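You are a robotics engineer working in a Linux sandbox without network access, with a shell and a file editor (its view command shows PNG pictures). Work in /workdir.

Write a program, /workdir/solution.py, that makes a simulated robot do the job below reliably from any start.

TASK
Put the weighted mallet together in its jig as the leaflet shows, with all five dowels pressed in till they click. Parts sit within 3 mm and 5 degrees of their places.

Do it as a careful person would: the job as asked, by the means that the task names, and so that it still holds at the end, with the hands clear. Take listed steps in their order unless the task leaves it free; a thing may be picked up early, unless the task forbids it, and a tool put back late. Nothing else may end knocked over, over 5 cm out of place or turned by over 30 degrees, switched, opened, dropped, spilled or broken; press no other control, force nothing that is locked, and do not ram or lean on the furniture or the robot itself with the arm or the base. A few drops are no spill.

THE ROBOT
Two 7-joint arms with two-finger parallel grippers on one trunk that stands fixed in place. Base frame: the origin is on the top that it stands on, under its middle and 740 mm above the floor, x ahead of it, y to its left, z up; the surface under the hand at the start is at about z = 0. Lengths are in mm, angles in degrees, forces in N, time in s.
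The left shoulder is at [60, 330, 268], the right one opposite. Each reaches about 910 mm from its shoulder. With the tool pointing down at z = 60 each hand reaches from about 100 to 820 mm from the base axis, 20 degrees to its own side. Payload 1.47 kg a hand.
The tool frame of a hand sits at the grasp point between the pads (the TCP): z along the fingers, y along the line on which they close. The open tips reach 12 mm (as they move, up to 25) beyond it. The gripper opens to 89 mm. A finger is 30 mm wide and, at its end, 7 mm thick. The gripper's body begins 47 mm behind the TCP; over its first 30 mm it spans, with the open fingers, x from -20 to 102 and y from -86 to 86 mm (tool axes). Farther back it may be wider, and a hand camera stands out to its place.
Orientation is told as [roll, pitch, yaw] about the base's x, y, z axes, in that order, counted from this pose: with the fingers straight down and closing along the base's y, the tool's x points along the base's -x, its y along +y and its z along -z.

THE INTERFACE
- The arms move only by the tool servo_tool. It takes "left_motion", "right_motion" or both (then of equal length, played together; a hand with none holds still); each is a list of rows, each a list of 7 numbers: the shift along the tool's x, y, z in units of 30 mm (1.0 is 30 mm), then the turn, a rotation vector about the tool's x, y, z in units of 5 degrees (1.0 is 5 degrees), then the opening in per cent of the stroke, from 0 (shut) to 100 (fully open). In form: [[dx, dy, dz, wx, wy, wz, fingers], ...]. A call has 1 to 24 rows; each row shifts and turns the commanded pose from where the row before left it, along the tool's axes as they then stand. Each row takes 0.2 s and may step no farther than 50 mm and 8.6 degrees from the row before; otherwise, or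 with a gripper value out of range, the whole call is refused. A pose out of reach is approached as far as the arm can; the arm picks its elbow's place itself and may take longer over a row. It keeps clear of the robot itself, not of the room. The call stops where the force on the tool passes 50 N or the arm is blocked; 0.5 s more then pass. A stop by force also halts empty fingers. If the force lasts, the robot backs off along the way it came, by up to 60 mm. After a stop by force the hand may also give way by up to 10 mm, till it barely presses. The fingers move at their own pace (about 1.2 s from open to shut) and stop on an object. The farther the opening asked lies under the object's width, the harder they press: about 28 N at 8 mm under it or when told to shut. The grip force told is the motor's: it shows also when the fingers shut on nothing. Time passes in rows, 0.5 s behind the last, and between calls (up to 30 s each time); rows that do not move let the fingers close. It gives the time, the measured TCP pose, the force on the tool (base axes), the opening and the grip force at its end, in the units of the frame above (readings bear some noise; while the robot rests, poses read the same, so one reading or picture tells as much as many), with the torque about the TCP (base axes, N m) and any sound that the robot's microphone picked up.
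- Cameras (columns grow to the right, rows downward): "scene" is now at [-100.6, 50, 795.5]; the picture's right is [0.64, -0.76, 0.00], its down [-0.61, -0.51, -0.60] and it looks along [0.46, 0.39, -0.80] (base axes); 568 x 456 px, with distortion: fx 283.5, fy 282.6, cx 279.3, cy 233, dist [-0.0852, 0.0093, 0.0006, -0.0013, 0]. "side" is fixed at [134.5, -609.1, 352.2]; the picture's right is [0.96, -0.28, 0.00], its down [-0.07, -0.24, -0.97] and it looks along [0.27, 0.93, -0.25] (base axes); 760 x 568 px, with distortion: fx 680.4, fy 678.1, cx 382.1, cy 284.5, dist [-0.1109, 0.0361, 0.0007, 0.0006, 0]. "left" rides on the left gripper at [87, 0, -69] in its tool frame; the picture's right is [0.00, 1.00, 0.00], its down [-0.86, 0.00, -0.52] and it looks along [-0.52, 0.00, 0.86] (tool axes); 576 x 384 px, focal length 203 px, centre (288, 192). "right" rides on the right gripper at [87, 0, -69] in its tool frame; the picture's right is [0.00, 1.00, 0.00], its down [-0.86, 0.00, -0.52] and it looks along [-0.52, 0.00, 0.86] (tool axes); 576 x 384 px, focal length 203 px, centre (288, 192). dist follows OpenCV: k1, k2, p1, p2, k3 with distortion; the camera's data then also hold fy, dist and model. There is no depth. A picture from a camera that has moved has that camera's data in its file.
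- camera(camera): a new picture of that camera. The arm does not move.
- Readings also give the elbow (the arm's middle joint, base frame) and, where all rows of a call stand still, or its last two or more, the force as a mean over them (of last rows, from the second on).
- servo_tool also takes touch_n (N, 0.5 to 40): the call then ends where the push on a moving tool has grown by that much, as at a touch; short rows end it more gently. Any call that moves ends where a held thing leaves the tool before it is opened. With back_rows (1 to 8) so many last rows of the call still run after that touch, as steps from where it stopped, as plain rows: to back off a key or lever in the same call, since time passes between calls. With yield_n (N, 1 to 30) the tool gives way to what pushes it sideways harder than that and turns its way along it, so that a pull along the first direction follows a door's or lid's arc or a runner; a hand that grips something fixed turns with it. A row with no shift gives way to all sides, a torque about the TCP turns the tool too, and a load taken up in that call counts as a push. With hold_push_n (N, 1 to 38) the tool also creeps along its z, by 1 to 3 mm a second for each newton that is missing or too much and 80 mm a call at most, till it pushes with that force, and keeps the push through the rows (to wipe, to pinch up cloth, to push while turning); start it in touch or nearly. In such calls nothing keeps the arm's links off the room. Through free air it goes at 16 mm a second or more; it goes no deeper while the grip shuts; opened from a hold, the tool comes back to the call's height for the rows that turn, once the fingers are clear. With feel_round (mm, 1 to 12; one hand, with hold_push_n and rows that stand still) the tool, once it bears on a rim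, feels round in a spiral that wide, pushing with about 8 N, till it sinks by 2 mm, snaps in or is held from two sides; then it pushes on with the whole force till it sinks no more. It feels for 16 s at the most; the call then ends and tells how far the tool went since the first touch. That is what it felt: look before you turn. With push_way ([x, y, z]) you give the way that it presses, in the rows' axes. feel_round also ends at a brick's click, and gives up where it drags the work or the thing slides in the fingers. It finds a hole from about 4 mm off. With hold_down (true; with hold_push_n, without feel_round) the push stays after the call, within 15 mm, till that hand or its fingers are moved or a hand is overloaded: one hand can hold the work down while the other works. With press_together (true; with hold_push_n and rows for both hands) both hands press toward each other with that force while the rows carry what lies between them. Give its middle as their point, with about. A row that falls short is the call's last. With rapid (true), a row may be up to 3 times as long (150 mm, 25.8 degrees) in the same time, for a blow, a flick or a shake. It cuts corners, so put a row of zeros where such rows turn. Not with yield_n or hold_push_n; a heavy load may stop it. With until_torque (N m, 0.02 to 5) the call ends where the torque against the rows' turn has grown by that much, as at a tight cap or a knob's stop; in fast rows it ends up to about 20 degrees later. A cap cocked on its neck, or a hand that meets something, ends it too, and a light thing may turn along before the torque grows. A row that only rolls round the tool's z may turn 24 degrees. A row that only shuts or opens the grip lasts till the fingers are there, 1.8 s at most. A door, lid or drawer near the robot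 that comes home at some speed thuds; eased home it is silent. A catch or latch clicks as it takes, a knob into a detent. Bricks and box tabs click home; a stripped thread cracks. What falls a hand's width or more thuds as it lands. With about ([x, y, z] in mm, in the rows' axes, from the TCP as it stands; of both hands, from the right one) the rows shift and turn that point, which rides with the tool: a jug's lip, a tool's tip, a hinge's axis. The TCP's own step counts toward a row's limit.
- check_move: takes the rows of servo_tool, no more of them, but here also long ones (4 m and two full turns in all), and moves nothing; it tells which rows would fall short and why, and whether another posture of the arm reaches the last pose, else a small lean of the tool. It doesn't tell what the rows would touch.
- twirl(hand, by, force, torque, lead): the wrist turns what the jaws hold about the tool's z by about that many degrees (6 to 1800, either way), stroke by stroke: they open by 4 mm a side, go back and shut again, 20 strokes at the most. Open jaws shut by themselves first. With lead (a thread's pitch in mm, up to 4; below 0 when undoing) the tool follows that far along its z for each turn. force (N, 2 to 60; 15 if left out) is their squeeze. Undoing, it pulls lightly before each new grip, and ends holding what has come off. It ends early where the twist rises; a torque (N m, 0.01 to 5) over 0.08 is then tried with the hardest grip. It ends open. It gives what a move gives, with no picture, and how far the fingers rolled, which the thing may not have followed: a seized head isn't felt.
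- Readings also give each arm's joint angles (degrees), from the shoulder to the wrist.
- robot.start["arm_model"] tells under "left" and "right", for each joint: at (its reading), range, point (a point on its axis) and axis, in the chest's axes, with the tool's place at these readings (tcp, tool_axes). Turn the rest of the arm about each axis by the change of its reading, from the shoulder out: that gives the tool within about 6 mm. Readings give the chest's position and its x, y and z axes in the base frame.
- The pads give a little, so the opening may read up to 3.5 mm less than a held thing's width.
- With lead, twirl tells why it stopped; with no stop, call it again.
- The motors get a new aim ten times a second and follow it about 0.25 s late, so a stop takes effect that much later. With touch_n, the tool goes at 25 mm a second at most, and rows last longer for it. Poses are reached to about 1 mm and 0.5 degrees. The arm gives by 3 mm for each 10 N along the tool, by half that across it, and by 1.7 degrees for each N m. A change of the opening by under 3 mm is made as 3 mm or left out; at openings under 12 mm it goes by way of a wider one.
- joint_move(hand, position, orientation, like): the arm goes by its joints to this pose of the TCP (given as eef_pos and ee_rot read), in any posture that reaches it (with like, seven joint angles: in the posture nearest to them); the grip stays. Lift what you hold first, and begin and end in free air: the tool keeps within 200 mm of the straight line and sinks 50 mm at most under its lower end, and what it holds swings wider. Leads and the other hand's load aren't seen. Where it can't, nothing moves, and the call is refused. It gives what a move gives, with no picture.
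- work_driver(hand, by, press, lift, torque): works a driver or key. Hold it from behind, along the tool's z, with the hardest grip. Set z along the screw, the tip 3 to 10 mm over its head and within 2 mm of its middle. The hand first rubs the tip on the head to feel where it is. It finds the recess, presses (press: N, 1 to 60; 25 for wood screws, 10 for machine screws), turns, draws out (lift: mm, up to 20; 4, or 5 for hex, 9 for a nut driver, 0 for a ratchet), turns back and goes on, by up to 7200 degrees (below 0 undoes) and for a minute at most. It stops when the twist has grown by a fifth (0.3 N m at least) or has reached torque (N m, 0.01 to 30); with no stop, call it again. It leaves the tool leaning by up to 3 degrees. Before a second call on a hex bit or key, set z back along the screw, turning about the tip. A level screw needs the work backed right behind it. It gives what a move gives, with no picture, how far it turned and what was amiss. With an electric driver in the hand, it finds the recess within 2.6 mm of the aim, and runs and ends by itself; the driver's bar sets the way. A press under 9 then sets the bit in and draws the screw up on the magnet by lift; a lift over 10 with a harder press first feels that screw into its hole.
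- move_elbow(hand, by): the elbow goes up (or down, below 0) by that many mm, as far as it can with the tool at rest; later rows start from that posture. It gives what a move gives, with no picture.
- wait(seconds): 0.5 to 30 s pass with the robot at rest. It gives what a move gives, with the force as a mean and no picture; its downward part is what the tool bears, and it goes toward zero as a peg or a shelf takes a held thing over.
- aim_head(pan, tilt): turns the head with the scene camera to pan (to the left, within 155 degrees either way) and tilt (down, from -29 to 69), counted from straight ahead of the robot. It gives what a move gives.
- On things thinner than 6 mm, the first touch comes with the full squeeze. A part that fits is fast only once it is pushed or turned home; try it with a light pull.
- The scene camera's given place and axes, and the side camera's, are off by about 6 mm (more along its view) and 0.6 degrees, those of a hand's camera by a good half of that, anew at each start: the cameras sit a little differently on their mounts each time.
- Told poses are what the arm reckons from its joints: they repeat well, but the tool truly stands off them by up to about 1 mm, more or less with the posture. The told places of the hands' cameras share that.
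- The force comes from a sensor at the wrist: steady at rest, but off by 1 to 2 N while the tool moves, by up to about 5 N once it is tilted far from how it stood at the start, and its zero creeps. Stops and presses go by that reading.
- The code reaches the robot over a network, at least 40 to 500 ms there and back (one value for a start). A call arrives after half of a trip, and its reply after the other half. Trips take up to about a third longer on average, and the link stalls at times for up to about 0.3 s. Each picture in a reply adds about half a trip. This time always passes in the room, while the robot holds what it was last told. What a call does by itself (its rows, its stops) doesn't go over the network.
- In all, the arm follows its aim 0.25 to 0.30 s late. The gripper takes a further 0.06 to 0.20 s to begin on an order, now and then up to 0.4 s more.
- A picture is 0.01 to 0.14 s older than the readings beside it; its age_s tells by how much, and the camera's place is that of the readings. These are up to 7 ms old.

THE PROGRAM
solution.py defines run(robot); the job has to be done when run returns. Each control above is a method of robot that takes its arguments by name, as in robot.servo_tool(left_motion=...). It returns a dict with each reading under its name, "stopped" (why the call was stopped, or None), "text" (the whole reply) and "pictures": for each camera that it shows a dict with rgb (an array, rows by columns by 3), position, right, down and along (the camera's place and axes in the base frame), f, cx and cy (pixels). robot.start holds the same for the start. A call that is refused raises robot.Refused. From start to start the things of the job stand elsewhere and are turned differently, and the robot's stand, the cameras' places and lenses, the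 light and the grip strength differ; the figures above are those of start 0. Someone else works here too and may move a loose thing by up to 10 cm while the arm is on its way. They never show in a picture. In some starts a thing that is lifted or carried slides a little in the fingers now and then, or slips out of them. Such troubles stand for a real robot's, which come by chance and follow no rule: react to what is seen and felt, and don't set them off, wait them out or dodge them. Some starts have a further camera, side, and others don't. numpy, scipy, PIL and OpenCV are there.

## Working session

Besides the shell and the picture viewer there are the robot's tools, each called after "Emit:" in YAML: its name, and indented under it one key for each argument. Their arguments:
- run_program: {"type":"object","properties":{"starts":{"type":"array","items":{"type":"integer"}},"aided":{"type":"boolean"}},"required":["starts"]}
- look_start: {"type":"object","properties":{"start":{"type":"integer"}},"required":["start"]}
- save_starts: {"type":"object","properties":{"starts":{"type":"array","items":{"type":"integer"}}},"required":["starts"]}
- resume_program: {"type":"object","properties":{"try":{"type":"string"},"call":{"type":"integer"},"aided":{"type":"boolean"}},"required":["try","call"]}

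Start 0 reads:
time_s: 0.0
left_eef_pos: [357.8, 538.7, 355.8]
left_ee_rot: [0.0, 0.0, 0.0]
left_contact_force: [0.0, 0.0, 0.0]
left_moment: [0.0, 0.0, 0.0]
left_finger_gap: 88.7
left_grasp_force: 0.0
left_joint angles: [-51.4, -22.6, 12.9, 117.5, 4.9, 84.6, 140.0]
left_elbow: [28.1, 271.9, 558.0]
right_eef_pos: [532.2, 28.4, 263.8]
right_ee_rot: [-0.1, 0.0, 0.0]
right_contact_force: [0.0, 0.0, 0.0]
right_moment: [0.0, 0.0, 0.0]
right_finger_gap: 88.7
right_grasp_force: 0.1
right_joint angles: [26.0, 24.3, 14.8, 79.7, -6.2, 76.8, -139.0]
right_elbow: [204.1, -245.0, 514.1]
chest position: [0.1, 0.1, 267.9]
chest axes: [[1.0, 0.0, 0.0], [0.0, 1.0, 0.0], [0.0, 0.0, 1.0]]
head pan, tilt: [40.1, 53.0]
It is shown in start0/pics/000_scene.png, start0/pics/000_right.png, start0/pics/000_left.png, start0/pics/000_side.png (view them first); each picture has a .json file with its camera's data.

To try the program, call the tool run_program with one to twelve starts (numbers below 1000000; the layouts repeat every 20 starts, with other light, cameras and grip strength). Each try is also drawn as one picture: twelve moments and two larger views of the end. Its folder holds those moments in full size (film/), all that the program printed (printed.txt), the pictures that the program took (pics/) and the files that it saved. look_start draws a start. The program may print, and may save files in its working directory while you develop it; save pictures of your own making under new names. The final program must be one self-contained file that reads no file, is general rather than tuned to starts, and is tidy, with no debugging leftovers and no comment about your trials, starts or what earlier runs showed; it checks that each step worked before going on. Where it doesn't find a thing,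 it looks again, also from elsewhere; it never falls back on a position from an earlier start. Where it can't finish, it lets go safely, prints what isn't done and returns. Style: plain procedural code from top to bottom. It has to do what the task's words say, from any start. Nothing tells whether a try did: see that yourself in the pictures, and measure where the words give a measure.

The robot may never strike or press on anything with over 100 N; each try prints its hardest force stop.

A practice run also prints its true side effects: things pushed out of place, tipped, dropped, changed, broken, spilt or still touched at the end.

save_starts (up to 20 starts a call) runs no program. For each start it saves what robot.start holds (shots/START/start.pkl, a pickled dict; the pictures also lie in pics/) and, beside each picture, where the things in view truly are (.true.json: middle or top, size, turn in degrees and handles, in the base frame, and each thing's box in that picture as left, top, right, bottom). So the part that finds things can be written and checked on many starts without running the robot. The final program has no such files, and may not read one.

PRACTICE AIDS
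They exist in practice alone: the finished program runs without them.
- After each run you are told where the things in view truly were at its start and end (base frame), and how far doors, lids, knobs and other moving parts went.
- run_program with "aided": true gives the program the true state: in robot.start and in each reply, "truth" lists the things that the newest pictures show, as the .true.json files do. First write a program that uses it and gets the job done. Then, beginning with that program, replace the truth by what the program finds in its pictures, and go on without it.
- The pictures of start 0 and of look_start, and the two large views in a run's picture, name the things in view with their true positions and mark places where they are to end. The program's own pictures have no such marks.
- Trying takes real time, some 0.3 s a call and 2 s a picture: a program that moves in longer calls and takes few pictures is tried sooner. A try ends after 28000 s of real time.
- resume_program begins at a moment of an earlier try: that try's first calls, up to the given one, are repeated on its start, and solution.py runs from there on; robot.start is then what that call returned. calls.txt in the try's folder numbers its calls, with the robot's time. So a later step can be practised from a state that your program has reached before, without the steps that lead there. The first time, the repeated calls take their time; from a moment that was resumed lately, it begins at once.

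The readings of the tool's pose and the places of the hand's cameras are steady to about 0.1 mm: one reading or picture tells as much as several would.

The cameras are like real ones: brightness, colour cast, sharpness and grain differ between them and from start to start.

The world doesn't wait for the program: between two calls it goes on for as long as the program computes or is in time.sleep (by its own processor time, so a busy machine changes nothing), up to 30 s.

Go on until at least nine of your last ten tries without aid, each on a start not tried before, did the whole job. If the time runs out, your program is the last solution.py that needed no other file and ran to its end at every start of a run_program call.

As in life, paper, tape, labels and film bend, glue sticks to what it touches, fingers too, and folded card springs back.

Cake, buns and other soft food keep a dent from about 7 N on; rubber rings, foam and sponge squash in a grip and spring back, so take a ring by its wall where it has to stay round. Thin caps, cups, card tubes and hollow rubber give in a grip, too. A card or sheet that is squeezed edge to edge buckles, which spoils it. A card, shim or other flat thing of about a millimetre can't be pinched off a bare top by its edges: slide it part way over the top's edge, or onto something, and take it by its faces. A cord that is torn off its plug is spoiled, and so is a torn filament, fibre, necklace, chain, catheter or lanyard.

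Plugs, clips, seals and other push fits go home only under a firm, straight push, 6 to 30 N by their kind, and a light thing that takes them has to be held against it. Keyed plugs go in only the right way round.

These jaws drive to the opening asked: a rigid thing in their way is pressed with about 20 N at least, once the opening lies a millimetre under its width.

```bash
cd /workdir; ls -laR . | head -50; cat start0/pics/*.json; nproc; free -g; python -c "import cv2, scipy, numpy; print(cv2.__version__, scipy.__version__, numpy.__version__)"
```

```text
.:
total 16
drwxr-xr-x  4 agent agent 4096 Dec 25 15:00 .
drwxr-xr-x 22 root  root  4096 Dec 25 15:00 ..
drwxr-xr-x  2 agent agent 4096 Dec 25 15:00 pics
drwxr-xr-x  3 agent agent 4096 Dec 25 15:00 start0

./pics:
total 8
drwxr-xr-x 2 agent agent 4096 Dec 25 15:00 .
drwxr-xr-x 4 agent agent 4096 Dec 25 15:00 ..

./start0:
total 12
drwxr-xr-x 3 agent agent 4096 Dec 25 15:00 .
drwxr-xr-x 4 agent agent 4096 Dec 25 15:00 ..
drwxr-xr-x 2 agent agent 4096 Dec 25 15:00 pics

./start0/pics:
total 1648
drwxr-xr-x 2 agent agent   4096 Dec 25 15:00 .
drwxr-xr-x 3 agent agent   4096 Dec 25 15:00 ..
-rw-r--r-- 1 agent agent    194 Jan  1  1970 000_left.json
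-rw-r--r-- 1 agent agent 348245 Jan  1  1970 000_left.png
-rw-r--r-- 1 agent agent    193 Jan  1  1970 000_right.json
-rw-r--r-- 1 agent agent 309958 Jan  1  1970 000_right.png
-rw-r--r-- 1 agent agent    274 Jan  1  1970 000_scene.json
-rw-r--r-- 1 agent agent 315448 Jan  1  1970 000_scene.png
-rw-r--r-- 1 agent agent    272 Jan  1  1970 000_side.json
-rw-r--r-- 1 agent agent 679766 Jan  1  1970 000_side.png
{"position": [271.5, 539.7, 425.0], "right": [0.0011, 1.0, -0.0006], "down": [0.8563, -0.0006, 0.5165], "along": [0.5165, -0.0012, -0.8563], "f": 202.6, "cx": 288.0, "cy": 192.0, "age_s": 0.107}{"position": [446.3, 28.0, 333.8], "right": [0.0008, 1.0, -0.0009], "down": [0.8562, -0.0002, 0.5167], "along": [0.5167, -0.0012, -0.8562], "f": 202.6, "cx": 288.0, "cy": 192.0, "age_s": 0.077}{"position": [-100.6, 50.0, 795.5], "right": [0.6443, -0.7648, 0.0], "down": [-0.6108, -0.5145, -0.6018], "along": [0.4603, 0.3877, -0.7986], "f": 283.5, "cx": 279.3, "cy": 233.0, "fy": 282.6, "dist": [-0.0852, 0.0093, 0.0006, -0.0013, 0], "model": "radial", "age_s": 0.083}{"position": [134.5, -609.1, 352.2], "right": [0.9593, -0.2823, 0.0], "down": [-0.0696, -0.2367, -0.9691], "along": [0.2735, 0.9297, -0.2467], "f": 680.4, "cx": 382.1, "cy": 284.5, "fy": 678.1, "dist": [-0.1109, 0.0361, 0.0007, 0.0006, 0], "model": "radial", "age_s": 0.1}2
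               total        used        free      shared  buff/cache   available
Mem:               3           0           3           0           0           3
Swap:              0           0           0
4.12.0 1.16.1 2.3.5
```

View /workdir/start0/pics/000_scene.png

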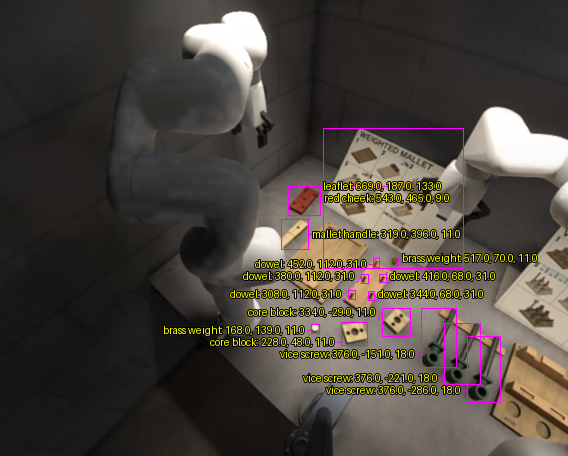

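View /workdir/start0/pics/000_right.png

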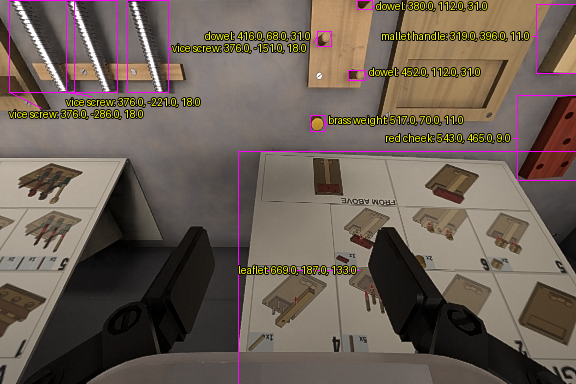

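View /workdir/start0/pics/000_left.png

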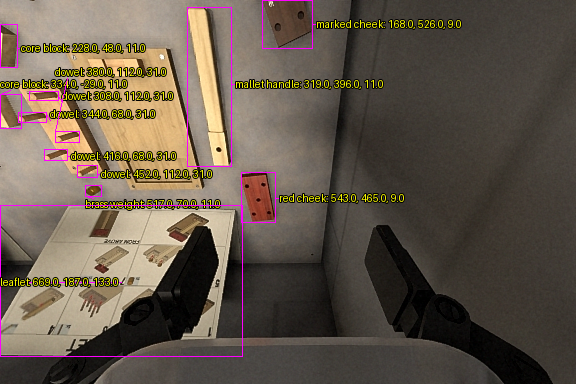

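View /workdir/start0/pics/000_side.png

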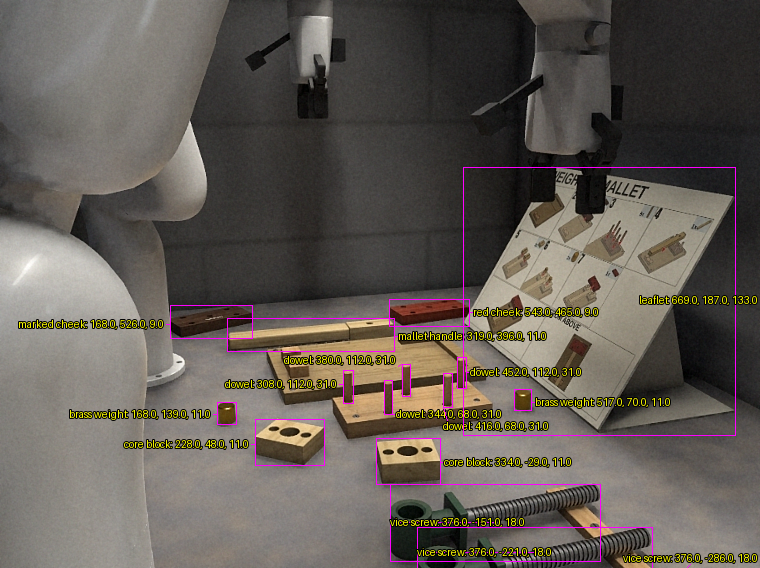

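Emit:
save_starts:
  starts: [0,1,2,3,4,5,6,7,8,9,10,11,12,13,14,15,16,17,18,19]

```text
shots/0: start.pkl, pics/000_scene.true.json, pics/000_right.true.json, pics/000_left.true.json, pics/000_side.true.json
shots/1: start.pkl, pics/000_scene.true.json, pics/000_right.true.json, pics/000_left.true.json, pics/000_side.true.json
shots/2: start.pkl, pics/000_scene.true.json, pics/000_right.true.json, pics/000_left.true.json, pics/000_side.true.json
shots/3: start.pkl, pics/000_scene.true.json, pics/000_right.true.json, pics/000_left.true.json, pics/000_side.true.json
shots/4: start.pkl, pics/000_scene.true.json, pics/000_right.true.json, pics/000_left.true.json, pics/000_side.true.json
shots/5: start.pkl, pics/000_scene.true.json, pics/000_right.true.json, pics/000_left.true.json, pics/000_side.true.json
shots/6: start.pkl, pics/000_scene.true.json, pics/000_right.true.json, pics/000_left.true.json, pics/000_side.true.json
shots/7: start.pkl, pics/000_scene.true.json, pics/000_right.true.json, pics/000_left.true.json, pics/000_side.true.json
shots/8: start.pkl, pics/000_scene.true.json, pics/000_right.true.json, pics/000_left.true.json, pics/000_side.true.json
shots/9: start.pkl, pics/000_scene.true.json, pics/000_right.true.json, pics/000_left.true.json, pics/000_side.true.json
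shots/10: start.pkl, pics/000_scene.true.json, pics/000_right.true.json, pics/000_left.true.json, pics/000_side.true.json
shots/11: start.pkl, pics/000_scene.true.json, pics/000_right.true.json, pics/000_left.true.json, pics/000_side.true.json
shots/12: start.pkl, pics/000_scene.true.json, pics/000_right.true.json, pics/000_left.true.json, pics/000_side.true.json
shots/13: start.pkl, pics/000_scene.true.json, pics/000_right.true.json, pics/000_left.true.json, pics/000_side.true.json
shots/14: start.pkl, pics/000_scene.true.json, pics/000_right.true.json, pics/000_left.true.json, pics/000_side.true.json
shots/15: start.pkl, pics/000_scene.true.json, pics/000_right.true.json, pics/000_left.true.json, pics/000_side.true.json
shots/16: start.pkl, pics/000_scene.true.json, pics/000_right.true.json, pics/000_left.true.json, pics/000_side.true.json
shots/17: start.pkl, pics/000_scene.true.json, pics/000_right.true.json, pics/000_left.true.json, pics/000_side.true.json
shots/18: start.pkl, pics/000_scene.true.json, pics/000_right.true.json, pics/000_left.true.json, pics/000_side.true.json
shots/19: start.pkl, pics/000_scene.true.json, pics/000_right.true.json, pics/000_left.true.json, pics/000_side.true.json
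```

```bash
cd /workdir; ls shots/0 shots/0/pics; cat shots/0/pics/000_scene.true.json; echo; cat shots/0/pics/000_left.true.json; python -c "
import pickle
d=pickle.load(open('shots/0/start.pkl','rb'))
for k,v in d.items():
    if k=='pictures':
        for c,p in v.items(): print(c,{a:(b if a!='rgb' else b.shape) for a,b in p.items()})
    else: print(k,':',v)
"
```

```text
shots/0:
pics
start.pkl

shots/0/pics:
000_left.json
000_left.png
000_left.true.json
000_right.json
000_right.png
000_right.true.json
000_scene.json
000_scene.png
000_scene.true.json
000_side.json
000_side.png
000_side.true.json
{"time_s": 0.0, "things": [{"name": "marked cheek", "centre": [168.0, 526.0, 9.0], "size": [130.0, 58.0, 18.0], "yaw": 22.0, "tilt": 0, "foot_top_z": [0.0, 18.0]}, {"name": "mallet handle", "centre": [319.0, 396.0, 11.0], "size": [32.0, 261.0, 22.0], "yaw": -91.0, "tilt": 0, "foot_top_z": [0.0, 22.0], "box": [281, 219, 308, 249]}, {"name": "red cheek", "centre": [543.0, 465.0, 9.0], "size": [130.0, 58.0, 18.0], "yaw": -174.0, "tilt": 0, "foot_top_z": [0.0, 18.0], "box": [288, 186, 320, 215]}, {"name": "core block", "centre": [228.0, 48.0, 11.0], "size": [48.0, 58.0, 22.0], "yaw": -129.0, "tilt": 0, "foot_top_z": [0.0, 22.0], "box": [341, 322, 367, 345]}, {"name": "brass weight", "centre": [168.0, 139.0, 11.0], "size": [20.0, 20.0, 21.0], "yaw": -4.0, "tilt": 0, "foot_top_z": [0.0, 21.0], "box": [311, 324, 319, 333]}, {"name": "core block", "centre": [334.0, -29.0, 11.0], "size": [48.0, 58.0, 22.0], "yaw": 80.0, "tilt": 0, "foot_top_z": [0.0, 22.0], "box": [382, 308, 410, 336]}, {"name": "brass weight", "centre": [517.0, 70.0, 11.0], "size": [20.0, 20.0, 21.0], "yaw": 36.0, "tilt": 0, "foot_top_z": [0.0, 21.0], "box": [391, 257, 398, 265]}, {"name": "dowel", "centre": [308.0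, 112.0, 31.0], "size": [10.0, 10.0, 54.0], "yaw": -90.0, "tilt": 0, "foot_top_z": [4.0, 58.0], "box": [348, 290, 355, 299]}, {"name": "dowel", "centre": [344.0, 68.0, 31.0], "size": [10.0, 10.0, 54.0], "yaw": -90.0, "tilt": 0, "foot_top_z": [4.0, 58.0], "box": [368, 291, 374, 300]}, {"name": "dowel", "centre": [380.0, 112.0, 31.0], "size": [10.0, 10.0, 54.0], "yaw": -90.0, "tilt": 0, "foot_top_z": [4.0, 58.0], "box": [361, 274, 368, 283]}, {"name": "dowel", "centre": [416.0, 68.0, 31.0], "size": [10.0, 10.0, 54.0], "yaw": -90.0, "tilt": 0, "foot_top_z": [4.0, 58.0], "box": [379, 274, 386, 282]}, {"name": "dowel", "centre": [452.0, 112.0, 31.0], "size": [10.0, 10.0, 54.0], "yaw": -90.0, "tilt": 0, "foot_top_z": [4.0, 58.0], "box": [373, 258, 379, 267]}, {"name": "leaflet", "centre": [669.0, 187.0, 133.0], "size": [420.0, 193.0, 265.0], "yaw": -92.0, "tilt": 0, "foot_top_z": [0.0, 265.0], "box": [323, 128, 463, 268]}, {"name": "vice screw", "centre": [376.0, -151.0, 18.0], "size": [36.0, 195.0, 36.0], "yaw": -89.0, "tilt": 0, "foot_top_z": [0.0, 36.0], "box": [421, 308, 456, 367]}, {"name": "vice screw", "centre": [376.0, -221.0, 18.0], "size": [36.0, 195.0, 36.0], "yaw": -91.0, "tilt": 0, "foot_top_z": [0.0, 36.0], "box": [444, 323, 480, 384]}, {"name": "vice screw", "centre": [376.0, -286.0, 18.0], "size": [36.0, 195.0, 36.0], "yaw": -88.0, "tilt": 0, "foot_top_z": [0.0, 36.0], "box": [467, 336, 500, 402]}]}
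{"time_s": 0.0, "things": [{"name": "marked cheek", "centre": [168.0, 526.0, 9.0], "size": [130.0, 58.0, 18.0], "yaw": 22.0, "tilt": 0, "foot_top_z": [0.0, 18.0], "box": [262, 0, 312, 48]}, {"name": "mallet handle", "centre": [319.0, 396.0, 11.0], "size": [32.0, 261.0, 22.0], "yaw": -91.0, "tilt": 0, "foot_top_z": [0.0, 22.0], "box": [187, 7, 231, 166]}, {"name": "red cheek", "centre": [543.0, 465.0, 9.0], "size": [130.0, 58.0, 18.0], "yaw": -174.0, "tilt": 0, "foot_top_z": [0.0, 18.0], "box": [241, 172, 275, 222]}, {"name": "core block", "centre": [228.0, 48.0, 11.0], "size": [48.0, 58.0, 22.0], "yaw": -129.0, "tilt": 0, "foot_top_z": [0.0, 22.0], "box": [0, 24, 17, 67]}, {"name": "brass weight", "centre": [168.0, 139.0, 11.0], "size": [20.0, 20.0, 21.0], "yaw": -4.0, "tilt": 0, "foot_top_z": [0.0, 21.0]}, {"name": "core block", "centre": [334.0, -29.0, 11.0], "size": [48.0, 58.0, 22.0], "yaw": 80.0, "tilt": 0, "foot_top_z": [0.0, 22.0], "box": [0, 94, 21, 128]}, {"name": "brass weight", "centre": [517.0, 70.0, 11.0], "size": [20.0, 20.0, 21.0], "yaw": 36.0, "tilt": 0, "foot_top_z": [0.0, 21.0], "box": [85, 185, 101, 196]}, {"name": "dowel", "centre": [308.0, 112.0, 31.0], "size": [10.0, 10.0, 54.0], "yaw": -90.0, "tilt": 0, "foot_top_z": [4.0, 58.0], "box": [29, 91, 58, 100]}, {"name": "dowel", "centre": [344.0, 68.0, 31.0], "size": [10.0, 10.0, 54.0], "yaw": -90.0, "tilt": 0, "foot_top_z": [4.0, 58.0], "box": [18, 112, 46, 122]}, {"name": "dowel", "centre": [380.0, 112.0, 31.0], "size": [10.0, 10.0, 54.0], "yaw": -90.0, "tilt": 0, "foot_top_z": [4.0, 58.0], "box": [55, 131, 79, 142]}, {"name": "dowel", "centre": [416.0, 68.0, 31.0], "size": [10.0, 10.0, 54.0], "yaw": -90.0, "tilt": 0, "foot_top_z": [4.0, 58.0], "box": [44, 149, 67, 160]}, {"name": "dowel", "centre": [452.0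, 112.0, 31.0], "size": [10.0, 10.0, 54.0], "yaw": -90.0, "tilt": 0, "foot_top_z": [4.0, 58.0], "box": [77, 165, 97, 177]}, {"name": "leaflet", "centre": [669.0, 187.0, 133.0], "size": [420.0, 193.0, 265.0], "yaw": -92.0, "tilt": 0, "foot_top_z": [0.0, 265.0], "box": [0, 205, 242, 356]}, {"name": "vice screw", "centre": [376.0, -151.0, 18.0], "size": [36.0, 195.0, 36.0], "yaw": -89.0, "tilt": 0, "foot_top_z": [0.0, 36.0]}, {"name": "vice screw", "centre": [376.0, -221.0, 18.0], "size": [36.0, 195.0, 36.0], "yaw": -91.0, "tilt": 0, "foot_top_z": [0.0, 36.0]}, {"name": "vice screw", "centre": [376.0, -286.0, 18.0], "size": [36.0, 195.0, 36.0], "yaw": -88.0, "tilt": 0, "foot_top_z": [0.0, 36.0]}]}stopped : None
text : time_s: 0.0
left_eef_pos: [357.8, 538.7, 355.8]
left_ee_rot: [0.0, 0.0, 0.0]
left_contact_force: [0.0, 0.0, 0.0]
left_moment: [0.0, 0.0, 0.0]
left_finger_gap: 88.7
left_grasp_force: 0.0
left_joint angles: [-51.4, -22.6, 12.9, 117.5, 4.9, 84.6, 140.0]
left_elbow: [28.1, 271.9, 558.0]
right_eef_pos: [532.2, 28.4, 263.8]
right_ee_rot: [-0.1, 0.0, 0.0]
right_contact_force: [0.0, 0.0, 0.0]
right_moment: [0.0, 0.0, 0.0]
right_finger_gap: 88.7
right_grasp_force: 0.1
right_joint angles: [26.0, 24.3, 14.8, 79.7, -6.2, 76.8, -139.0]
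right_elbow: [204.1, -245.0, 514.1]
chest position: [0.1, 0.1, 267.9]
chest axes: [[1.0, 0.0, 0.0], [0.0, 1.0, 0.0], [0.0, 0.0, 1.0]]
head pan, tilt: [40.1, 53.0]
time_s : 0.0
left_eef_pos : [357.8, 538.7, 355.8]
left_ee_rot : [0.0, 0.0, 0.0]
left_contact_force : [0.0, 0.0, 0.0]
left_moment : [0.0, 0.0, 0.0]
left_finger_gap : 88.7
left_grasp_force : 0.0
left_joint angles : [-51.4, -22.6, 12.9, 117.5, 4.9, 84.6, 140.0]
left_elbow : [28.1, 271.9, 558.0]
right_eef_pos : [532.2, 28.4, 263.8]
right_ee_rot : [-0.1, 0.0, 0.0]
right_contact_force : [0.0, 0.0, 0.0]
right_moment : [0.0, 0.0, 0.0]
right_finger_gap : 88.7
right_grasp_force : 0.1
right_joint angles : [26.0, 24.3, 14.8, 79.7, -6.2, 76.8, -139.0]
right_elbow : [204.1, -245.0, 514.1]
chest position : [0.1, 0.1, 267.9]
chest axes : [[1.0, 0.0, 0.0], [0.0, 1.0, 0.0], [0.0, 0.0, 1.0]]
head pan, tilt : [40.1, 53.0]
scene {'position': array([-100.6,   50. ,  795.5]), 'right': array([ 0.6443, -0.7648,  0.    ]), 'down': array([-0.6108, -0.5145, -0.6018]), 'along': array([ 0.4603,  0.3877, -0.7986]), 'f': 283.5, 'cx': 279.3, 'cy': 233.0, 'fy': 282.6, 'dist': array([-0.0852,  0.0093,  0.0006, -0.0013,  0.    ]), 'model': 'radial', 'age_s': 0.083, 'rgb': (456, 568, 3)}
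right {'position': array([446.3,  28. , 333.8]), 'right': array([ 8.e-04,  1.e+00, -9.e-04]), 'down': array([ 8.562e-01, -2.000e-04,  5.167e-01]), 'along': array([ 0.5167, -0.0012, -0.8562]), 'f': 202.6, 'cx': 288.0, 'cy': 192.0, 'age_s': 0.077, 'rgb': (384, 576, 3)}
left {'position': array([271.5, 539.7, 425. ]), 'right': array([ 1.1e-03,  1.0e+00, -6.0e-04]), 'down': array([ 8.563e-01, -6.000e-04,  5.165e-01]), 'along': array([ 0.5165, -0.0012, -0.8563]), 'f': 202.6, 'cx': 288.0, 'cy': 192.0, 'age_s': 0.107, 'rgb': (384, 576, 3)}
side {'position': array([ 134.5, -609.1,  352.2]), 'right': array([ 0.9593, -0.2823,  0.    ]), 'down': array([-0.0696, -0.2367, -0.9691]), 'along': array([ 0.2735,  0.9297, -0.2467]), 'f': 680.4, 'cx': 382.1, 'cy': 284.5, 'fy': 678.1, 'dist': array([-0.1109,  0.0361,  0.0007,  0.0006,  0.    ]), 'model': 'radial', 'age_s': 0.1, 'rgb': (568, 760, 3)}
arm_model : {'left': {'at': [-51.4, -22.59, 12.9, 117.54, 4.95, 84.61, 140.03], 'range': [[-175.0, 175.0], [-116.0, 118.0], [-175.0, 175.0], [-3.0, 181.0], [-175.0, 175.0], [-95.0, 178.0], [-175.0, 175.0]], 'point': [[60.0, 330.0, 0.0], [60.0, 330.0, 0.0], [-10.2, 242.0, 270.5], [28.4, 271.6, 290.2], [299.8, 490.1, 334.6], [299.8, 490.1, 334.6], [358.0, 538.8, 237.5]], 'axis': [[0.0, 0.0, -1.0], [-0.7816, 0.6238, 0.0], [0.2397, 0.3003, -0.9233], [-0.6333, 0.7692, 0.0858], [-0.7633, -0.639, 0.0948], [-0.6419, 0.7668, -0.0001], [0.0006, 0.0006, 1.0]], 'slides': [False, False, False, False, False, False, False], 'tcp': [357.9, 538.7, 87.7], 'tool_axes': [[-1.0, 0.0007, 0.0006], [0.0007, 1.0, -0.0006], [-0.0006, -0.0006, -1.0]]}, 'right': {'at': [26.0, 24.3, 14.76, 79.72, -6.22, 76.82, -139.04], 'range': [[-175.0, 175.0], [-116.0, 118.0], [-175.0, 175.0], [-3.0, 181.0], [-175.0, 175.0], [-95.0, 178.0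], [-175.0, 175.0]], 'point': [[60.0, -330.0, 0.0], [60.0, -330.0, 0.0], [168.4, -277.1, 267.1], [204.1, -244.8, 246.2], [474.8, -21.2, 242.8], [474.8, -21.2, 242.8], [532.2, 28.5, 145.7]], 'axis': [[0.0, 0.0, 1.0], [-0.4383, 0.8988, 0.0], [0.3699, 0.1804, 0.9114], [-0.6325, 0.7674, 0.1048], [0.7356, 0.6376, -0.2288], [-0.6551, 0.7556, -0.0006], [-0.0003, -0.001, -1.0]], 'slides': [False, False, False, False, False, False, False], 'tcp': [532.2, 28.3, -4.1], 'tool_axes': [[-1.0, 0.0006, 0.0003], [0.0006, 1.0, -0.001], [-0.0003, -0.001, -1.0]]}}
```

```bash
cd /workdir; python -c "
import pickle, json, glob
for s in range(20):
    d=pickle.load(open(f'shots/{s}/start.pkl','rb'))
    print('---',s,d['left_eef_pos'],d['left_ee_rot'],d['right_eef_pos'],d['right_ee_rot'],d['head pan, tilt'],d['chest position'],list(d['pictures']))
    print('   ',d['left_joint angles'],d['right_joint angles'], d['pictures']['scene']['position'], d['pictures']['scene']['f'], d['pictures']['left']['f'])
    t={}
    for f in glob.glob(f'shots/{s}/pics/*.true.json'):
        for th in json.load(open(f))['things']:
            t[(th['name'],tuple(th['centre']))]=th
    for k in sorted(t): print('     ',k[0],t[k]['centre'],t[k]['size'],t[k]['yaw'],t[k]['tilt'])
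" > starts.txt; head -120 starts.txt
```

```text
--- 0 [357.8, 538.7, 355.8] [0.0, 0.0, 0.0] [532.2, 28.4, 263.8] [-0.1, 0.0, 0.0] [40.1, 53.0] [0.1, 0.1, 267.9] ['scene', 'right', 'left', 'side']
    [-51.4, -22.6, 12.9, 117.5, 4.9, 84.6, 140.0] [26.0, 24.3, 14.8, 79.7, -6.2, 76.8, -139.0] [-100.6   50.   795.5] 283.5 202.6
      brass weight [168.0, 139.0, 11.0] [20.0, 20.0, 21.0] -4.0 0
      brass weight [517.0, 70.0, 11.0] [20.0, 20.0, 21.0] 36.0 0
      core block [228.0, 48.0, 11.0] [48.0, 58.0, 22.0] -129.0 0
      core block [334.0, -29.0, 11.0] [48.0, 58.0, 22.0] 80.0 0
      dowel [308.0, 112.0, 31.0] [10.0, 10.0, 54.0] -90.0 0
      dowel [344.0, 68.0, 31.0] [10.0, 10.0, 54.0] -90.0 0
      dowel [380.0, 112.0, 31.0] [10.0, 10.0, 54.0] -90.0 0
      dowel [416.0, 68.0, 31.0] [10.0, 10.0, 54.0] -90.0 0
      dowel [452.0, 112.0, 31.0] [10.0, 10.0, 54.0] -90.0 0
      leaflet [669.0, 187.0, 133.0] [420.0, 193.0, 265.0] -92.0 0
      mallet handle [319.0, 396.0, 11.0] [32.0, 261.0, 22.0] -91.0 0
      marked cheek [168.0, 526.0, 9.0] [130.0, 58.0, 18.0] 22.0 0
      red cheek [543.0, 465.0, 9.0] [130.0, 58.0, 18.0] -174.0 0
      vice screw [376.0, -286.0, 18.0] [36.0, 195.0, 36.0] -88.0 0
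      vice screw [376.0, -221.0, 18.0] [36.0, 195.0, 36.0] -91.0 0
      vice screw [376.0, -151.0, 18.0] [36.0, 195.0, 36.0] -89.0 0
--- 1 [398.5, 235.4, 271.6] [0.0, 0.0, 0.0] [379.4, -97.8, 304.0] [0.0, 0.0, 0.0] [18.2, 62.0] [-0.0, 0.0, 268.0] ['scene', 'right', 'left', 'side']
    [36.4, -25.9, -17.5, 133.3, -8.0, 71.6, -157.0] [49.1, -16.8, -11.4, 121.3, -3.4, 75.2, -141.0] [-96.3  20.9 784.1] 304.7 202.6
      brass weight [366.0, -155.0, 11.0] [20.0, 20.0, 21.0] 89.0 0
      brass weight [369.0, -91.0, 11.0] [20.0, 20.0, 21.0] 90.0 0
      core block [209.0, -153.0, 11.0] [48.0, 58.0, 22.0] -171.0 0
      core block [233.0, 0.0, 11.0] [48.0, 58.0, 22.0] 3.0 0
      dowel [308.0, 12.0, 31.0] [10.0, 10.0, 54.0] -90.0 0
      dowel [344.0, -32.0, 31.0] [10.0, 10.0, 54.0] -90.0 0
      dowel [380.0, 12.0, 31.0] [10.0, 10.0, 54.0] -90.0 0
      dowel [416.0, -32.0, 31.0] [10.0, 10.0, 54.0] -90.0 0
      dowel [452.0, 12.0, 31.0] [10.0, 10.0, 54.0] -90.0 0
      leaflet [669.0, 73.0, 133.0] [420.0, 193.0, 265.0] -87.0 0
      mallet handle [348.0, 282.0, 11.0] [32.0, 261.0, 22.0] -91.0 0
      marked cheek [256.0, 422.0, 9.0] [130.0, 58.0, 18.0] -132.0 0
      red cheek [411.0, 411.0, 9.0] [130.0, 58.0, 18.0] -54.0 0
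      vice screw [376.0, -386.0, 18.0] [36.0, 195.0, 36.0] -88.0 0
      vice screw [376.0, -321.0, 18.0] [36.0, 195.0, 36.0] -91.0 0
      vice screw [376.0, -251.0, 18.0] [36.0, 195.0, 36.0] -89.0 0
--- 2 [421.0, 466.3, 317.0] [-0.1, 0.0, 0.1] [390.6, 29.2, 314.5] [0.0, 0.0, 0.0] [31.4, 50.2] [-0.1, 0.1, 268.1] ['scene', 'right', 'left', 'side']
    [-32.7, -18.4, 10.2, 120.6, 3.3, 77.6, 156.3] [42.8, 1.6, 4.6, 100.8, -0.2, 77.5, -132.5] [-91.2  41.9 799.4] 296.9 202.6
      brass weight [223.0, 196.0, 11.0] [20.0, 20.0, 21.0] 105.0 0
      brass weight [501.0, 252.0, 11.0] [20.0, 20.0, 21.0] 93.0 0
      core block [264.0, 105.0, 11.0] [48.0, 58.0, 22.0] -23.0 0
      core block [458.0, 67.0, 11.0] [48.0, 58.0, 22.0] 140.0 0
      dowel [308.0, 212.0, 31.0] [10.0, 10.0, 54.0] -90.0 0
      dowel [344.0, 168.0, 31.0] [10.0, 10.0, 54.0] -90.0 0
      dowel [380.0, 212.0, 31.0] [10.0, 10.0, 54.0] -90.0 0
      dowel [416.0, 168.0, 31.0] [10.0, 10.0, 54.0] -90.0 0
      dowel [452.0, 212.0, 31.0] [10.0, 10.0, 54.0] -90.0 0
      leaflet [663.0, 420.0, 133.0] [420.0, 193.0, 265.0] -94.0 0
      mallet handle [261.0, 489.0, 11.0] [32.0, 261.0, 22.0] -85.0 0
      marked cheek [121.0, 613.0, 9.0] [130.0, 58.0, 18.0] -130.0 0
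      red cheek [396.0, 596.0, 9.0] [130.0, 58.0, 18.0] 153.0 0
      vice screw [376.0, -186.0, 18.0] [36.0, 195.0, 36.0] -88.0 0
      vice screw [376.0, -121.0, 18.0] [36.0, 195.0, 36.0] -91.0 0
      vice screw [376.0, -51.0, 18.0] [36.0, 195.0, 36.0] -89.0 0
--- 3 [385.3, 512.2, 292.6] [0.0, 0.0, 0.0] [458.7, 62.2, 256.9] [0.0, 0.0, 0.0] [35.7, 56.8] [-0.1, 0.0, 268.0] ['scene', 'right', 'left', 'side']
    [-63.2, -23.8, 28.5, 126.5, 11.5, 75.0, 140.2] [40.9, 16.5, 4.2, 91.3, -1.3, 72.2, -134.7] [-100.4   42.8  790.5] 273.2 202.6
      brass weight [169.0, 205.0, 11.0] [20.0, 20.0, 21.0] 49.0 0
      brass weight [443.0, 99.0, 11.0] [20.0, 20.0, 21.0] -22.0 0
      core block [278.0, 67.0, 11.0] [48.0, 58.0, 22.0] -166.0 0
      core block [464.0, 273.0, 11.0] [48.0, 58.0, 22.0] 68.0 0
      dowel [258.0, 262.0, 31.0] [10.0, 10.0, 54.0] -90.0 0
      dowel [294.0, 218.0, 31.0] [10.0, 10.0, 54.0] -90.0 0
      dowel [330.0, 262.0, 31.0] [10.0, 10.0, 54.0] -90.0 0
      dowel [366.0, 218.0, 31.0] [10.0, 10.0, 54.0] -90.0 0
      dowel [402.0, 262.0, 31.0] [10.0, 10.0, 54.0] -90.0 0
      leaflet [620.0, 422.0, 133.0] [420.0, 193.0, 265.0] -90.0 0
      mallet handle [374.0, 549.0, 11.0] [32.0, 261.0, 22.0] -93.0 0
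      marked cheek [136.0, 576.0, 9.0] [130.0, 58.0, 18.0] 6.0 0
      red cheek [321.0, 681.0, 9.0] [130.0, 58.0, 18.0] -101.0 0
      vice screw [326.0, -136.0, 18.0] [36.0, 195.0, 36.0] -88.0 0
      vice screw [326.0, -71.0, 18.0] [36.0, 195.0, 36.0] -91.0 0
      vice screw [326.0, -1.0, 18.0] [36.0, 195.0, 36.0] -89.0 0
--- 4 [428.3, 317.8, 255.8] [0.0, 0.1, 0.1] [520.5, -18.4, 259.8] [0.0, 0.0, 0.0] [10.2, 64.0] [-0.1, 0.1, 267.9] ['scene', 'right', 'left', 'side']
    [-57.4, -33.7, 49.1, 131.4, 25.8, 74.0, 158.9] [12.8, 17.1, 25.0, 91.7, -7.5, 72.9, -141.0] [-96.5  11.4 781.8] 267.1 202.6
      brass weight [80.0, -61.0, 11.0] [20.0, 20.0, 21.0] 179.0 0
      brass weight [165.0, -65.0, 11.0] [20.0, 20.0, 21.0] 107.0 0
      core block [246.0, -87.0, 11.0] [48.0, 58.0, 22.0] 91.0 0
      core block [520.0, -141.0, 11.0] [48.0, 58.0, 22.0] -114.0 0
      dowel [308.0, 12.0, 31.0] [10.0, 10.0, 54.0] -90.0 0
      dowel [344.0, -32.0, 31.0] [10.0, 10.0, 54.0] -90.0 0
      dowel [380.0, 12.0, 31.0] [10.0, 10.0, 54.0] -90.0 0
      dowel [416.0, -32.0, 31.0] [10.0, 10.0, 54.0] -90.0 0
      dowel [452.0, 12.0, 31.0] [10.0, 10.0, 54.0] -90.0 0
      leaflet [656.0, 133.0, 133.0] [420.0, 193.0, 265.0] -92.0 0
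      mallet handle [347.0, 280.0, 11.0] [32.0, 261.0, 22.0] -86.0 0
      marked cheek [287.0, 393.0, 9.0] [130.0, 58.0, 18.0] -144.0 0
      red cheek [442.0, 397.0, 9.0] [130.0, 58.0, 18.0] -131.0 0
      vice screw [376.0, -321.0, 18.0] [36.0, 195.0, 36.0] -91.0 0
      vice screw [376.0, -251.0, 18.0] [36.0, 195.0, 36.0] -89.0 0
--- 5 [419.6, 196.6, 312.1] [0.0, 0.0, 0.0] [446.0, -123.2, 267.3] [0.0, 0.0, 0.0] [14.1, 65.0] [-0.1, 0.0, 268.2] ['scene', 'right', 'left', 'side']
    [26.2, -18.7, -5.0, 121.9, -1.7, 76.7, -158.1] [42.1, -7.5, -13.1, 118.5, -1.9, 68.9, -150.3] [-98.8  15.4 780.6] 305.0 202.6
      brass weight [437.0, -109.0, 11.0] [20.0, 20.0, 21.0] -121.0 0
      brass weight [461.0, -37.0, 11.0] [20.0, 20.0, 21.0] 1.0 0
      core block [97.0, -188.0, 11.0] [48.0, 58.0, 22.0] 160.0 0
      core block [538.0, -185.0, 11.0] [48.0, 58.0, 22.0] -159.0 0
      dowel [258.0, -38.0, 31.0] [10.0, 10.0, 54.0] -90.0 0
      dowel [294.0, -82.0, 31.0] [10.0, 10.0, 54.0] -90.0 0
      dowel [330.0, -38.0, 31.0] [10.0, 10.0, 54.0] -90.0 0
      dowel [366.0, -82.0, 31.0] [10.0, 10.0, 54.0] -90.0 0
      dowel [402.0, -38.0, 31.0] [10.0, 10.0, 54.0] -90.0 0
      leaflet [601.0, 84.0, 133.0] [420.0, 193.0, 265.0] -93.0 0
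      mallet handle [329.0, 242.0, 11.0] [32.0, 261.0, 22.0] -93.0 0
      marked cheek [213.0, 362.0, 9.0] [130.0, 58.0, 18.0] -54.0 0
      red cheek [449.0, 376.0, 9.0] [130.0, 58.0, 18.0] -90.0 0
      vice screw [326.0, -436.0, 18.0] [36.0, 195.0, 36.0] -88.0 0
      vice screw [326.0, -371.0, 18.0] [36.0, 195.0, 36.0] -91.0 0
      vice screw [326.0, -301.0, 18.0] [36.0, 195.0, 36.0] -89.0 0
--- 6 [442.9, 462.7, 279.0] [0.1, 0.1, 0.0] [455.9, 80.5, 288.3] [0.0, 0.0, 0.0] [31.5, 58.8] [-0.1, -0.2, 267.9] ['scene', 'right', 'left', 'side']
    [-67.2, -19.5, 42.2, 122.7, 13.5, 72.4, 149.2] [41.3, 18.7, 5.9, 83.1, -1.9, 78.3, -132.7] [-99.5  37.2 788. ] 305.2 202.6
      brass weight [238.0, 247.0, 11.0] [20.0, 20.0, 21.0] 61.0 0
      brass weight [247.0, 67.0, 11.0] [20.0, 20.0, 21.0] -114.0 0
      core block [324.0, 72.0, 11.0] [48.0, 58.0, 22.0] 101.0 0
      core block [438.0, 51.0, 11.0] [48.0, 58.0, 22.0] -131.0 0
      dowel [308.0, 212.0, 31.0] [10.0, 10.0, 54.0] -90.0 0
      dowel [344.0, 168.0, 31.0] [10.0, 10.0, 54.0] -90.0 0
      dowel [380.0, 212.0, 31.0] [10.0, 10.0, 54.0] -90.0 0
      dowel [416.0, 168.0, 31.0] [10.0, 10.0, 54.0] -90.0 0
      dowel [452.0, 212.0, 31.0] [10.0, 10.0, 54.0] -90.0 0
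      leaflet [639.0, 284.0, 133.0] [420.0, 193.0, 265.0] -93.0 0
      mallet handle [183.0, 254.0, 11.0] [32.0, 261.0, 22.0] 0.0 0
```

```bash
cd /workdir; mkdir -p v; python -c "
import cv2, numpy as np
for k in range(2):
    ims=[cv2.imread(f'shots/{s}/pics/000_scene.png') for s in range(k*10,k*10+10)]
    ims=[cv2.resize(i,(568,456)) for i in ims]+[np.zeros((456,568,3),np.uint8)]*2
    cv2.imwrite(f'v/scenes{k}.png',np.vstack([np.hstack(ims[r*3:r*3+3]) for r in range(4)]))
"
```

```text
(no output)
```

```bash
cd /workdir; tail -n +121 starts.txt | grep -v "vice screw" | awk '/dowel/{c++; if(c%5!=3) next} {print}' | sed 's/\.0//g; s/\[20, 20, 21\]//; s/\[48, 58, 22\]//; s/\[130, 58, 18\]//; s/\[32, 261, 22\]//; s/\[420, 193, 265\]//'
```

```text
      marked cheek [193, 530, 9]  15 0
      red cheek [369, 561, 9]  12 0
--- 7 [296, 413.6, 269.5] [-0.1, 0, 0.2] [387.6, 54.2, 294] [0, 0, 0.1] [44.1, 59.1] [-0.1, 0.1, 268] ['scene', 'right', 'left', 'side']
    [-56.1, -52.8, 25.5, 146.9, 20.3, 83.5, 137.8] [45, 5.1, 4.7, 100, -0.4, 74.9, -130.2] [-109.3   49.1  787.6] 288.8 202.6
      brass weight [182, 36, 11]  -40 0
      brass weight [501, 210, 11]  -10 0
      core block [181, 236, 11]  92 0
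      core block [292, 100, 11]  126 0
      dowel [380, 212, 31] [10, 10, 54] -90 0
      leaflet [672, 414, 133]  -88 0
      mallet handle [411, 512, 11]  -98 0
      marked cheek [137, 528, 9]  -58 0
      red cheek [400, 635, 9]  -125 0
--- 8 [362.6, 513.6, 311.9] [0, 0.3, -0.1] [461.6, 31.7, 293.9] [0, -0.1, 0] [29.6, 59.3] [0.1, -0, 268] ['scene', 'right', 'left', 'side']
    [-39, -24.4, 6.4, 126.5, 2.5, 77.9, 146.2] [36.4, 12.2, 6.4, 91.1, -1.5, 76.7, -137] [-98.8  34.7 787.3] 316.8 202.6
      brass weight [327, -30, 11]  -71 0
      brass weight [500, 106, 11]  62 0
      core block [162, 73, 11]  90 0
      core block [572, 50, 11]  132 0
      dowel [380, 112, 31] [10, 10, 54] -90 0
      leaflet [655, 333, 133]  -94 0
      mallet handle [391, 414, 11]  -94 0
      marked cheek [162, 474, 9]  44 0
      red cheek [434, 518, 9]  26 0
--- 9 [368, 487.5, 341.5] [0, 0, 0] [462.7, 6.4, 329.6] [0.1, 0, 0.1] [24.6, 58.2] [0.2, -0, 268.1] ['scene', 'right', 'left', 'side']
    [-51.6, -27.5, 18.8, 122.8, 8.6, 83.5, 144.2] [30.5, 9.2, 10.4, 89.2, -1.7, 81.7, -139] [-94.8  29.8 788.7] 279.3 202.6
      brass weight [217, -10, 11]  -167 0
      brass weight [539, 61, 11]  36 0
      core block [318, -8, 11]  126 0
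      core block [583, -18, 11]  -45 0
      dowel [380, 112, 31] [10, 10, 54] -90 0
      leaflet [666, 341, 133]  -94 0
      mallet handle [349, 384, 11]  -87 0
      marked cheek [231, 488, 9]  155 0
      red cheek [491, 524, 9]  -80 0
--- 10 [369.8, 392.5, 288] [0, -0.1, 0.1] [460.7, 39.9, 341.9] [0.1, -0.1, 0.1] [34, 57] [0.1, -0, 268.1] ['scene', 'right', 'left', 'side']
    [-32.6, -33.8, 16.6, 136.2, 9.5, 76.6, 159.2] [37.4, 13.9, 6.4, 80.9, -1.6, 85.2, -136.4] [-99.3  40.9 790.2] 293.2 202.6
      brass weight [255, -14, 11]  -154 0
      brass weight [334, 52, 11]  176 0
      core block [177, 19, 11]  -156 0
      core block [399, -130, 11]  -163 0
      dowel [380, 12, 31] [10, 10, 54] -90 0
      leaflet [658, 231, 133]  -86 0
      mallet handle [337, 290, 11]  -96 0
      marked cheek [179, 460, 9]  136 0
      red cheek [422, 415, 9]  172 0
--- 11 [399.8, 500.9, 284.5] [0, 0, 0.1] [383.5, 77.5, 307.4] [0, -0.1, 0] [34.2, 56.6] [-0, -0.2, 268] ['scene', 'right', 'left', 'side']
    [-59.7, -21.8, 28.2, 126.5, 10.6, 73.2, 143.8] [47.8, 8.1, 4.1, 94.1, -0.7, 77.9, -128] [-99.1  41.4 790.7] 305.3 202.6
      brass weight [270, 237, 11]  -111 0
      brass weight [433, 96, 11]  23 0
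      core block [186, 236, 11]  16 0
      core block [571, 101, 11]  58 0
      dowel [380, 212, 31] [10, 10, 54] -90 0
      leaflet [664, 427, 133]  -86 0
      mallet handle [393, 511, 11]  -102 0
      marked cheek [175, 608, 9]  135 0
      red cheek [446, 664, 9]  130 0
--- 12 [399.1, 465.8, 312.9] [0, 0, -0.1] [462.1, -7.7, 310.3] [0, 0.1, 0.1] [23.4, 58.8] [-0.3, 0.2, 268] ['scene', 'right', 'left', 'side']
    [-44.6, -23.6, 18.7, 124.8, 7.5, 77.8, 151] [28.9, 7.3, 10.6, 94.8, -1.3, 78.2, -140.4] [-94.8  28.3 787.9] 311.8 202.6
      brass weight [252, -37, 11]  69 0
      brass weight [479, 33, 11]  -133 0
      core block [385, -67, 11]  37 0
      core block [508, -72, 11]  -50 0
      dowel [380, 112, 31] [10, 10, 54] -90 0
      leaflet [662, 256, 133]  -94 0
      mallet handle [298, 385, 11]  -84 0
      marked cheek [240, 547, 9]  -49 0
      red cheek [441, 514, 9]  -94 0
--- 13 [473.7, 245.7, 246.9] [0, 0, 0] [441.5, -141, 291.9] [0, 0, -0.1] [12.7, 62.5] [0.1, 0, 267.9] ['scene', 'right', 'left', 'side']
    [37.7, -10.6, -24.6, 124.1, -4.8, 65.7, -164.5] [83.4, -17.1, -50.5, 117, -13.6, 74.5, -141.9] [-95.2  14.6 783.6] 293.9 202.6
      brass weight [166, -256, 11]  8 0
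      brass weight [512, -186, 11]  65 0
      core block [132, -4, 11]  -144 0
      core block [417, -209, 11]  116 0
      dowel [330, -38, 31] [10, 10, 54] -90 0
      leaflet [615, 82, 133]  -90 0
      mallet handle [306, 241, 11]  -89 0
      marked cheek [247, 364, 9]  -82 0
      red cheek [463, 385, 9]  -163 0
--- 14 [414.4, 330.6, 248.2] [0, 0, 0] [389.6, -40.4, 284.1] [0, 0, 0.1] [21.4, 61.6] [0, 0.2, 268] ['scene', 'right', 'left', 'side']
    [45.3, -30.6, -38.6, 135.5, -19.7, 70.3, -162.3] [36.9, -7.7, 4.1, 116, 0.6, 71.6, -139.2] [-97.1  24.6 784.6] 293.7 202.6
      brass weight [183, 31, 11]  -138 0
      brass weight [525, -129, 11]  6 0
      core block [177, -146, 11]  55 0
      core block [524, 49, 11]  -111 0
      dowel [380, 62, 31] [10, 10, 54] -90 0
      leaflet [678, 189, 133]  -89 0
      mallet handle [459, 423, 11]  -168 0
      marked cheek [176, 264, 9]  -105 0
      red cheek [282, 452, 9]  130 0
--- 15 [466.1, 314.7, 259.8] [-0.1, 0.1, 0] [455.6, -188, 270.3] [0.2, 0.2, 0.1] [6.4, 64.6] [-0.2, -0, 268.1] ['scene', 'right', 'left', 'side']
    [83.7, 67.9, -117.8, 120, 56.5, 100.9, 134.9] [100.8, -35.4, -65.6, 119.5, -32.3, 78.8, -133.3] [-96.6   7.1 781.2] 293.2 202.6
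      brass weight [149, -103, 11]  -163 0
      brass weight [179, -200, 11]  -156 0
      core block [285, -201, 11]  -9 0
      core block [398, -153, 11]  124 0
      dowel [330, -38, 31] [10, 10, 54] -90 0
      leaflet [619, 117, 133]  -89 0
      mallet handle [310, 248, 11]  -89 0
      marked cheek [234, 378, 9]  179 0
      red cheek [387, 368, 9]  82 0
--- 16 [433.1, 414.9, 356.1] [0, 0, 0] [462.6, -22.8, 311] [-0.1, -0.1, -0.1] [12.6, 61.2] [-0, 0, 268.1] ['scene', 'right', 'left', 'side']
    [-48.7, -21.5, 28.7, 114.2, 10.2, 84.9, 157.4] [26.1, 5.4, 11.9, 97, -1.3, 77.6, -141.7] [-93.6  14.9 785.1] 303.2 202.6
      brass weight [257, -38, 11]  -91 0
      brass weight [435, -130, 11]  142 0
      core block [151, -7, 11]  -90 0
      core block [189, -235, 11]  49 0
      dowel [380, 12, 31] [10, 10, 54] -90 0
      leaflet [673, 87, 133]  -88 0
      mallet handle [422, 311, 11]  -96 0
      marked cheek [215, 410, 9]  -17 0
      red cheek [424, 424, 9]  85 0
--- 17 [380.7, 263.2, 325.9] [0, 0, 0] [377.3, -105.2, 337.3] [0, 0, 0] [15.1, 63.5] [0.2, 0, 268.1] ['scene', 'right', 'left', 'side']
    [8.3, -29.6, 2.6, 128.4, 1.3, 81.2, -169.6] [48.5, -17.9, -11.1, 116.8, -3.4, 80.7, -141.5] [-97.1  17.  782.4] 313.3 202.6
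      brass weight [123, -19, 11]  51 0
      brass weight [440, -164, 11]  -64 0
      core block [187, -119, 11]  -16 0
      core block [567, -138, 11]  83 0
      dowel [380, -38, 31] [10, 10, 54] -90 0
      leaflet [672, 131, 133]  -90 0
      mallet handle [371, 225, 11]  -91 0
      marked cheek [255, 324, 9]  -14 0
      red cheek [398, 391, 9]  -94 0
--- 18 [366.7, 137.8, 327.1] [0, -0.1, 0.1] [436.3, -250.9, 256.2] [0, 0, 0] [10, 62.5] [-0.2, -0.1, 268.1] ['scene', 'right', 'left', 'side']
    [37.2, -22.9, -4.1, 123.1, -1.7, 79.6, -146.3] [83.4, -38.5, -57.7, 128, -32.6, 77.3, -139.6] [-94.5  11.5 783.5] 309.6 202.6
      brass weight [210, -118, 11]  -36 0
      brass weight [632, -207, 11]  -33 0
      core block [155, -202, 11]  -126 0
      core block [457, -201, 11]  72 0
      dowel [380, -38, 31] [10, 10, 54] -90 0
      leaflet [659, 134, 133]  -96 0
      mallet handle [377, 252, 11]  -95 0
      marked cheek [153, 143, 9]  -102 0
      red cheek [450, 376, 9]  -107 0
--- 19 [459.8, 479.7, 291.6] [0, 0, 0] [491.6, -33.4, 281.7] [0, -0.1, 0] [13.8, 53.2] [-0, -0.1, 268] ['scene', 'right', 'left', 'side']
    [-65.3, -13.5, 40.4, 117, 9.1, 73.5, 151.8] [13, 9.6, 23.5, 97.3, -4, 73.9, -142.6] [-84.8  18.5 795.2] 305.6 202.6
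      brass weight [282, -134, 11]  -51 0
      brass weight [473, -82, 11]  125 0
      core block [237, 32, 11]  178 0
      core block [277, -49, 11]  85 0
      dowel [380, 62, 31] [10, 10, 54] -90 0
      leaflet [647, 145, 133]  -97 0
      mallet handle [368, 357, 11]  -97 0
      marked cheek [171, 458, 9]  110 0
      red cheek [461, 496, 9]  -26 0
```

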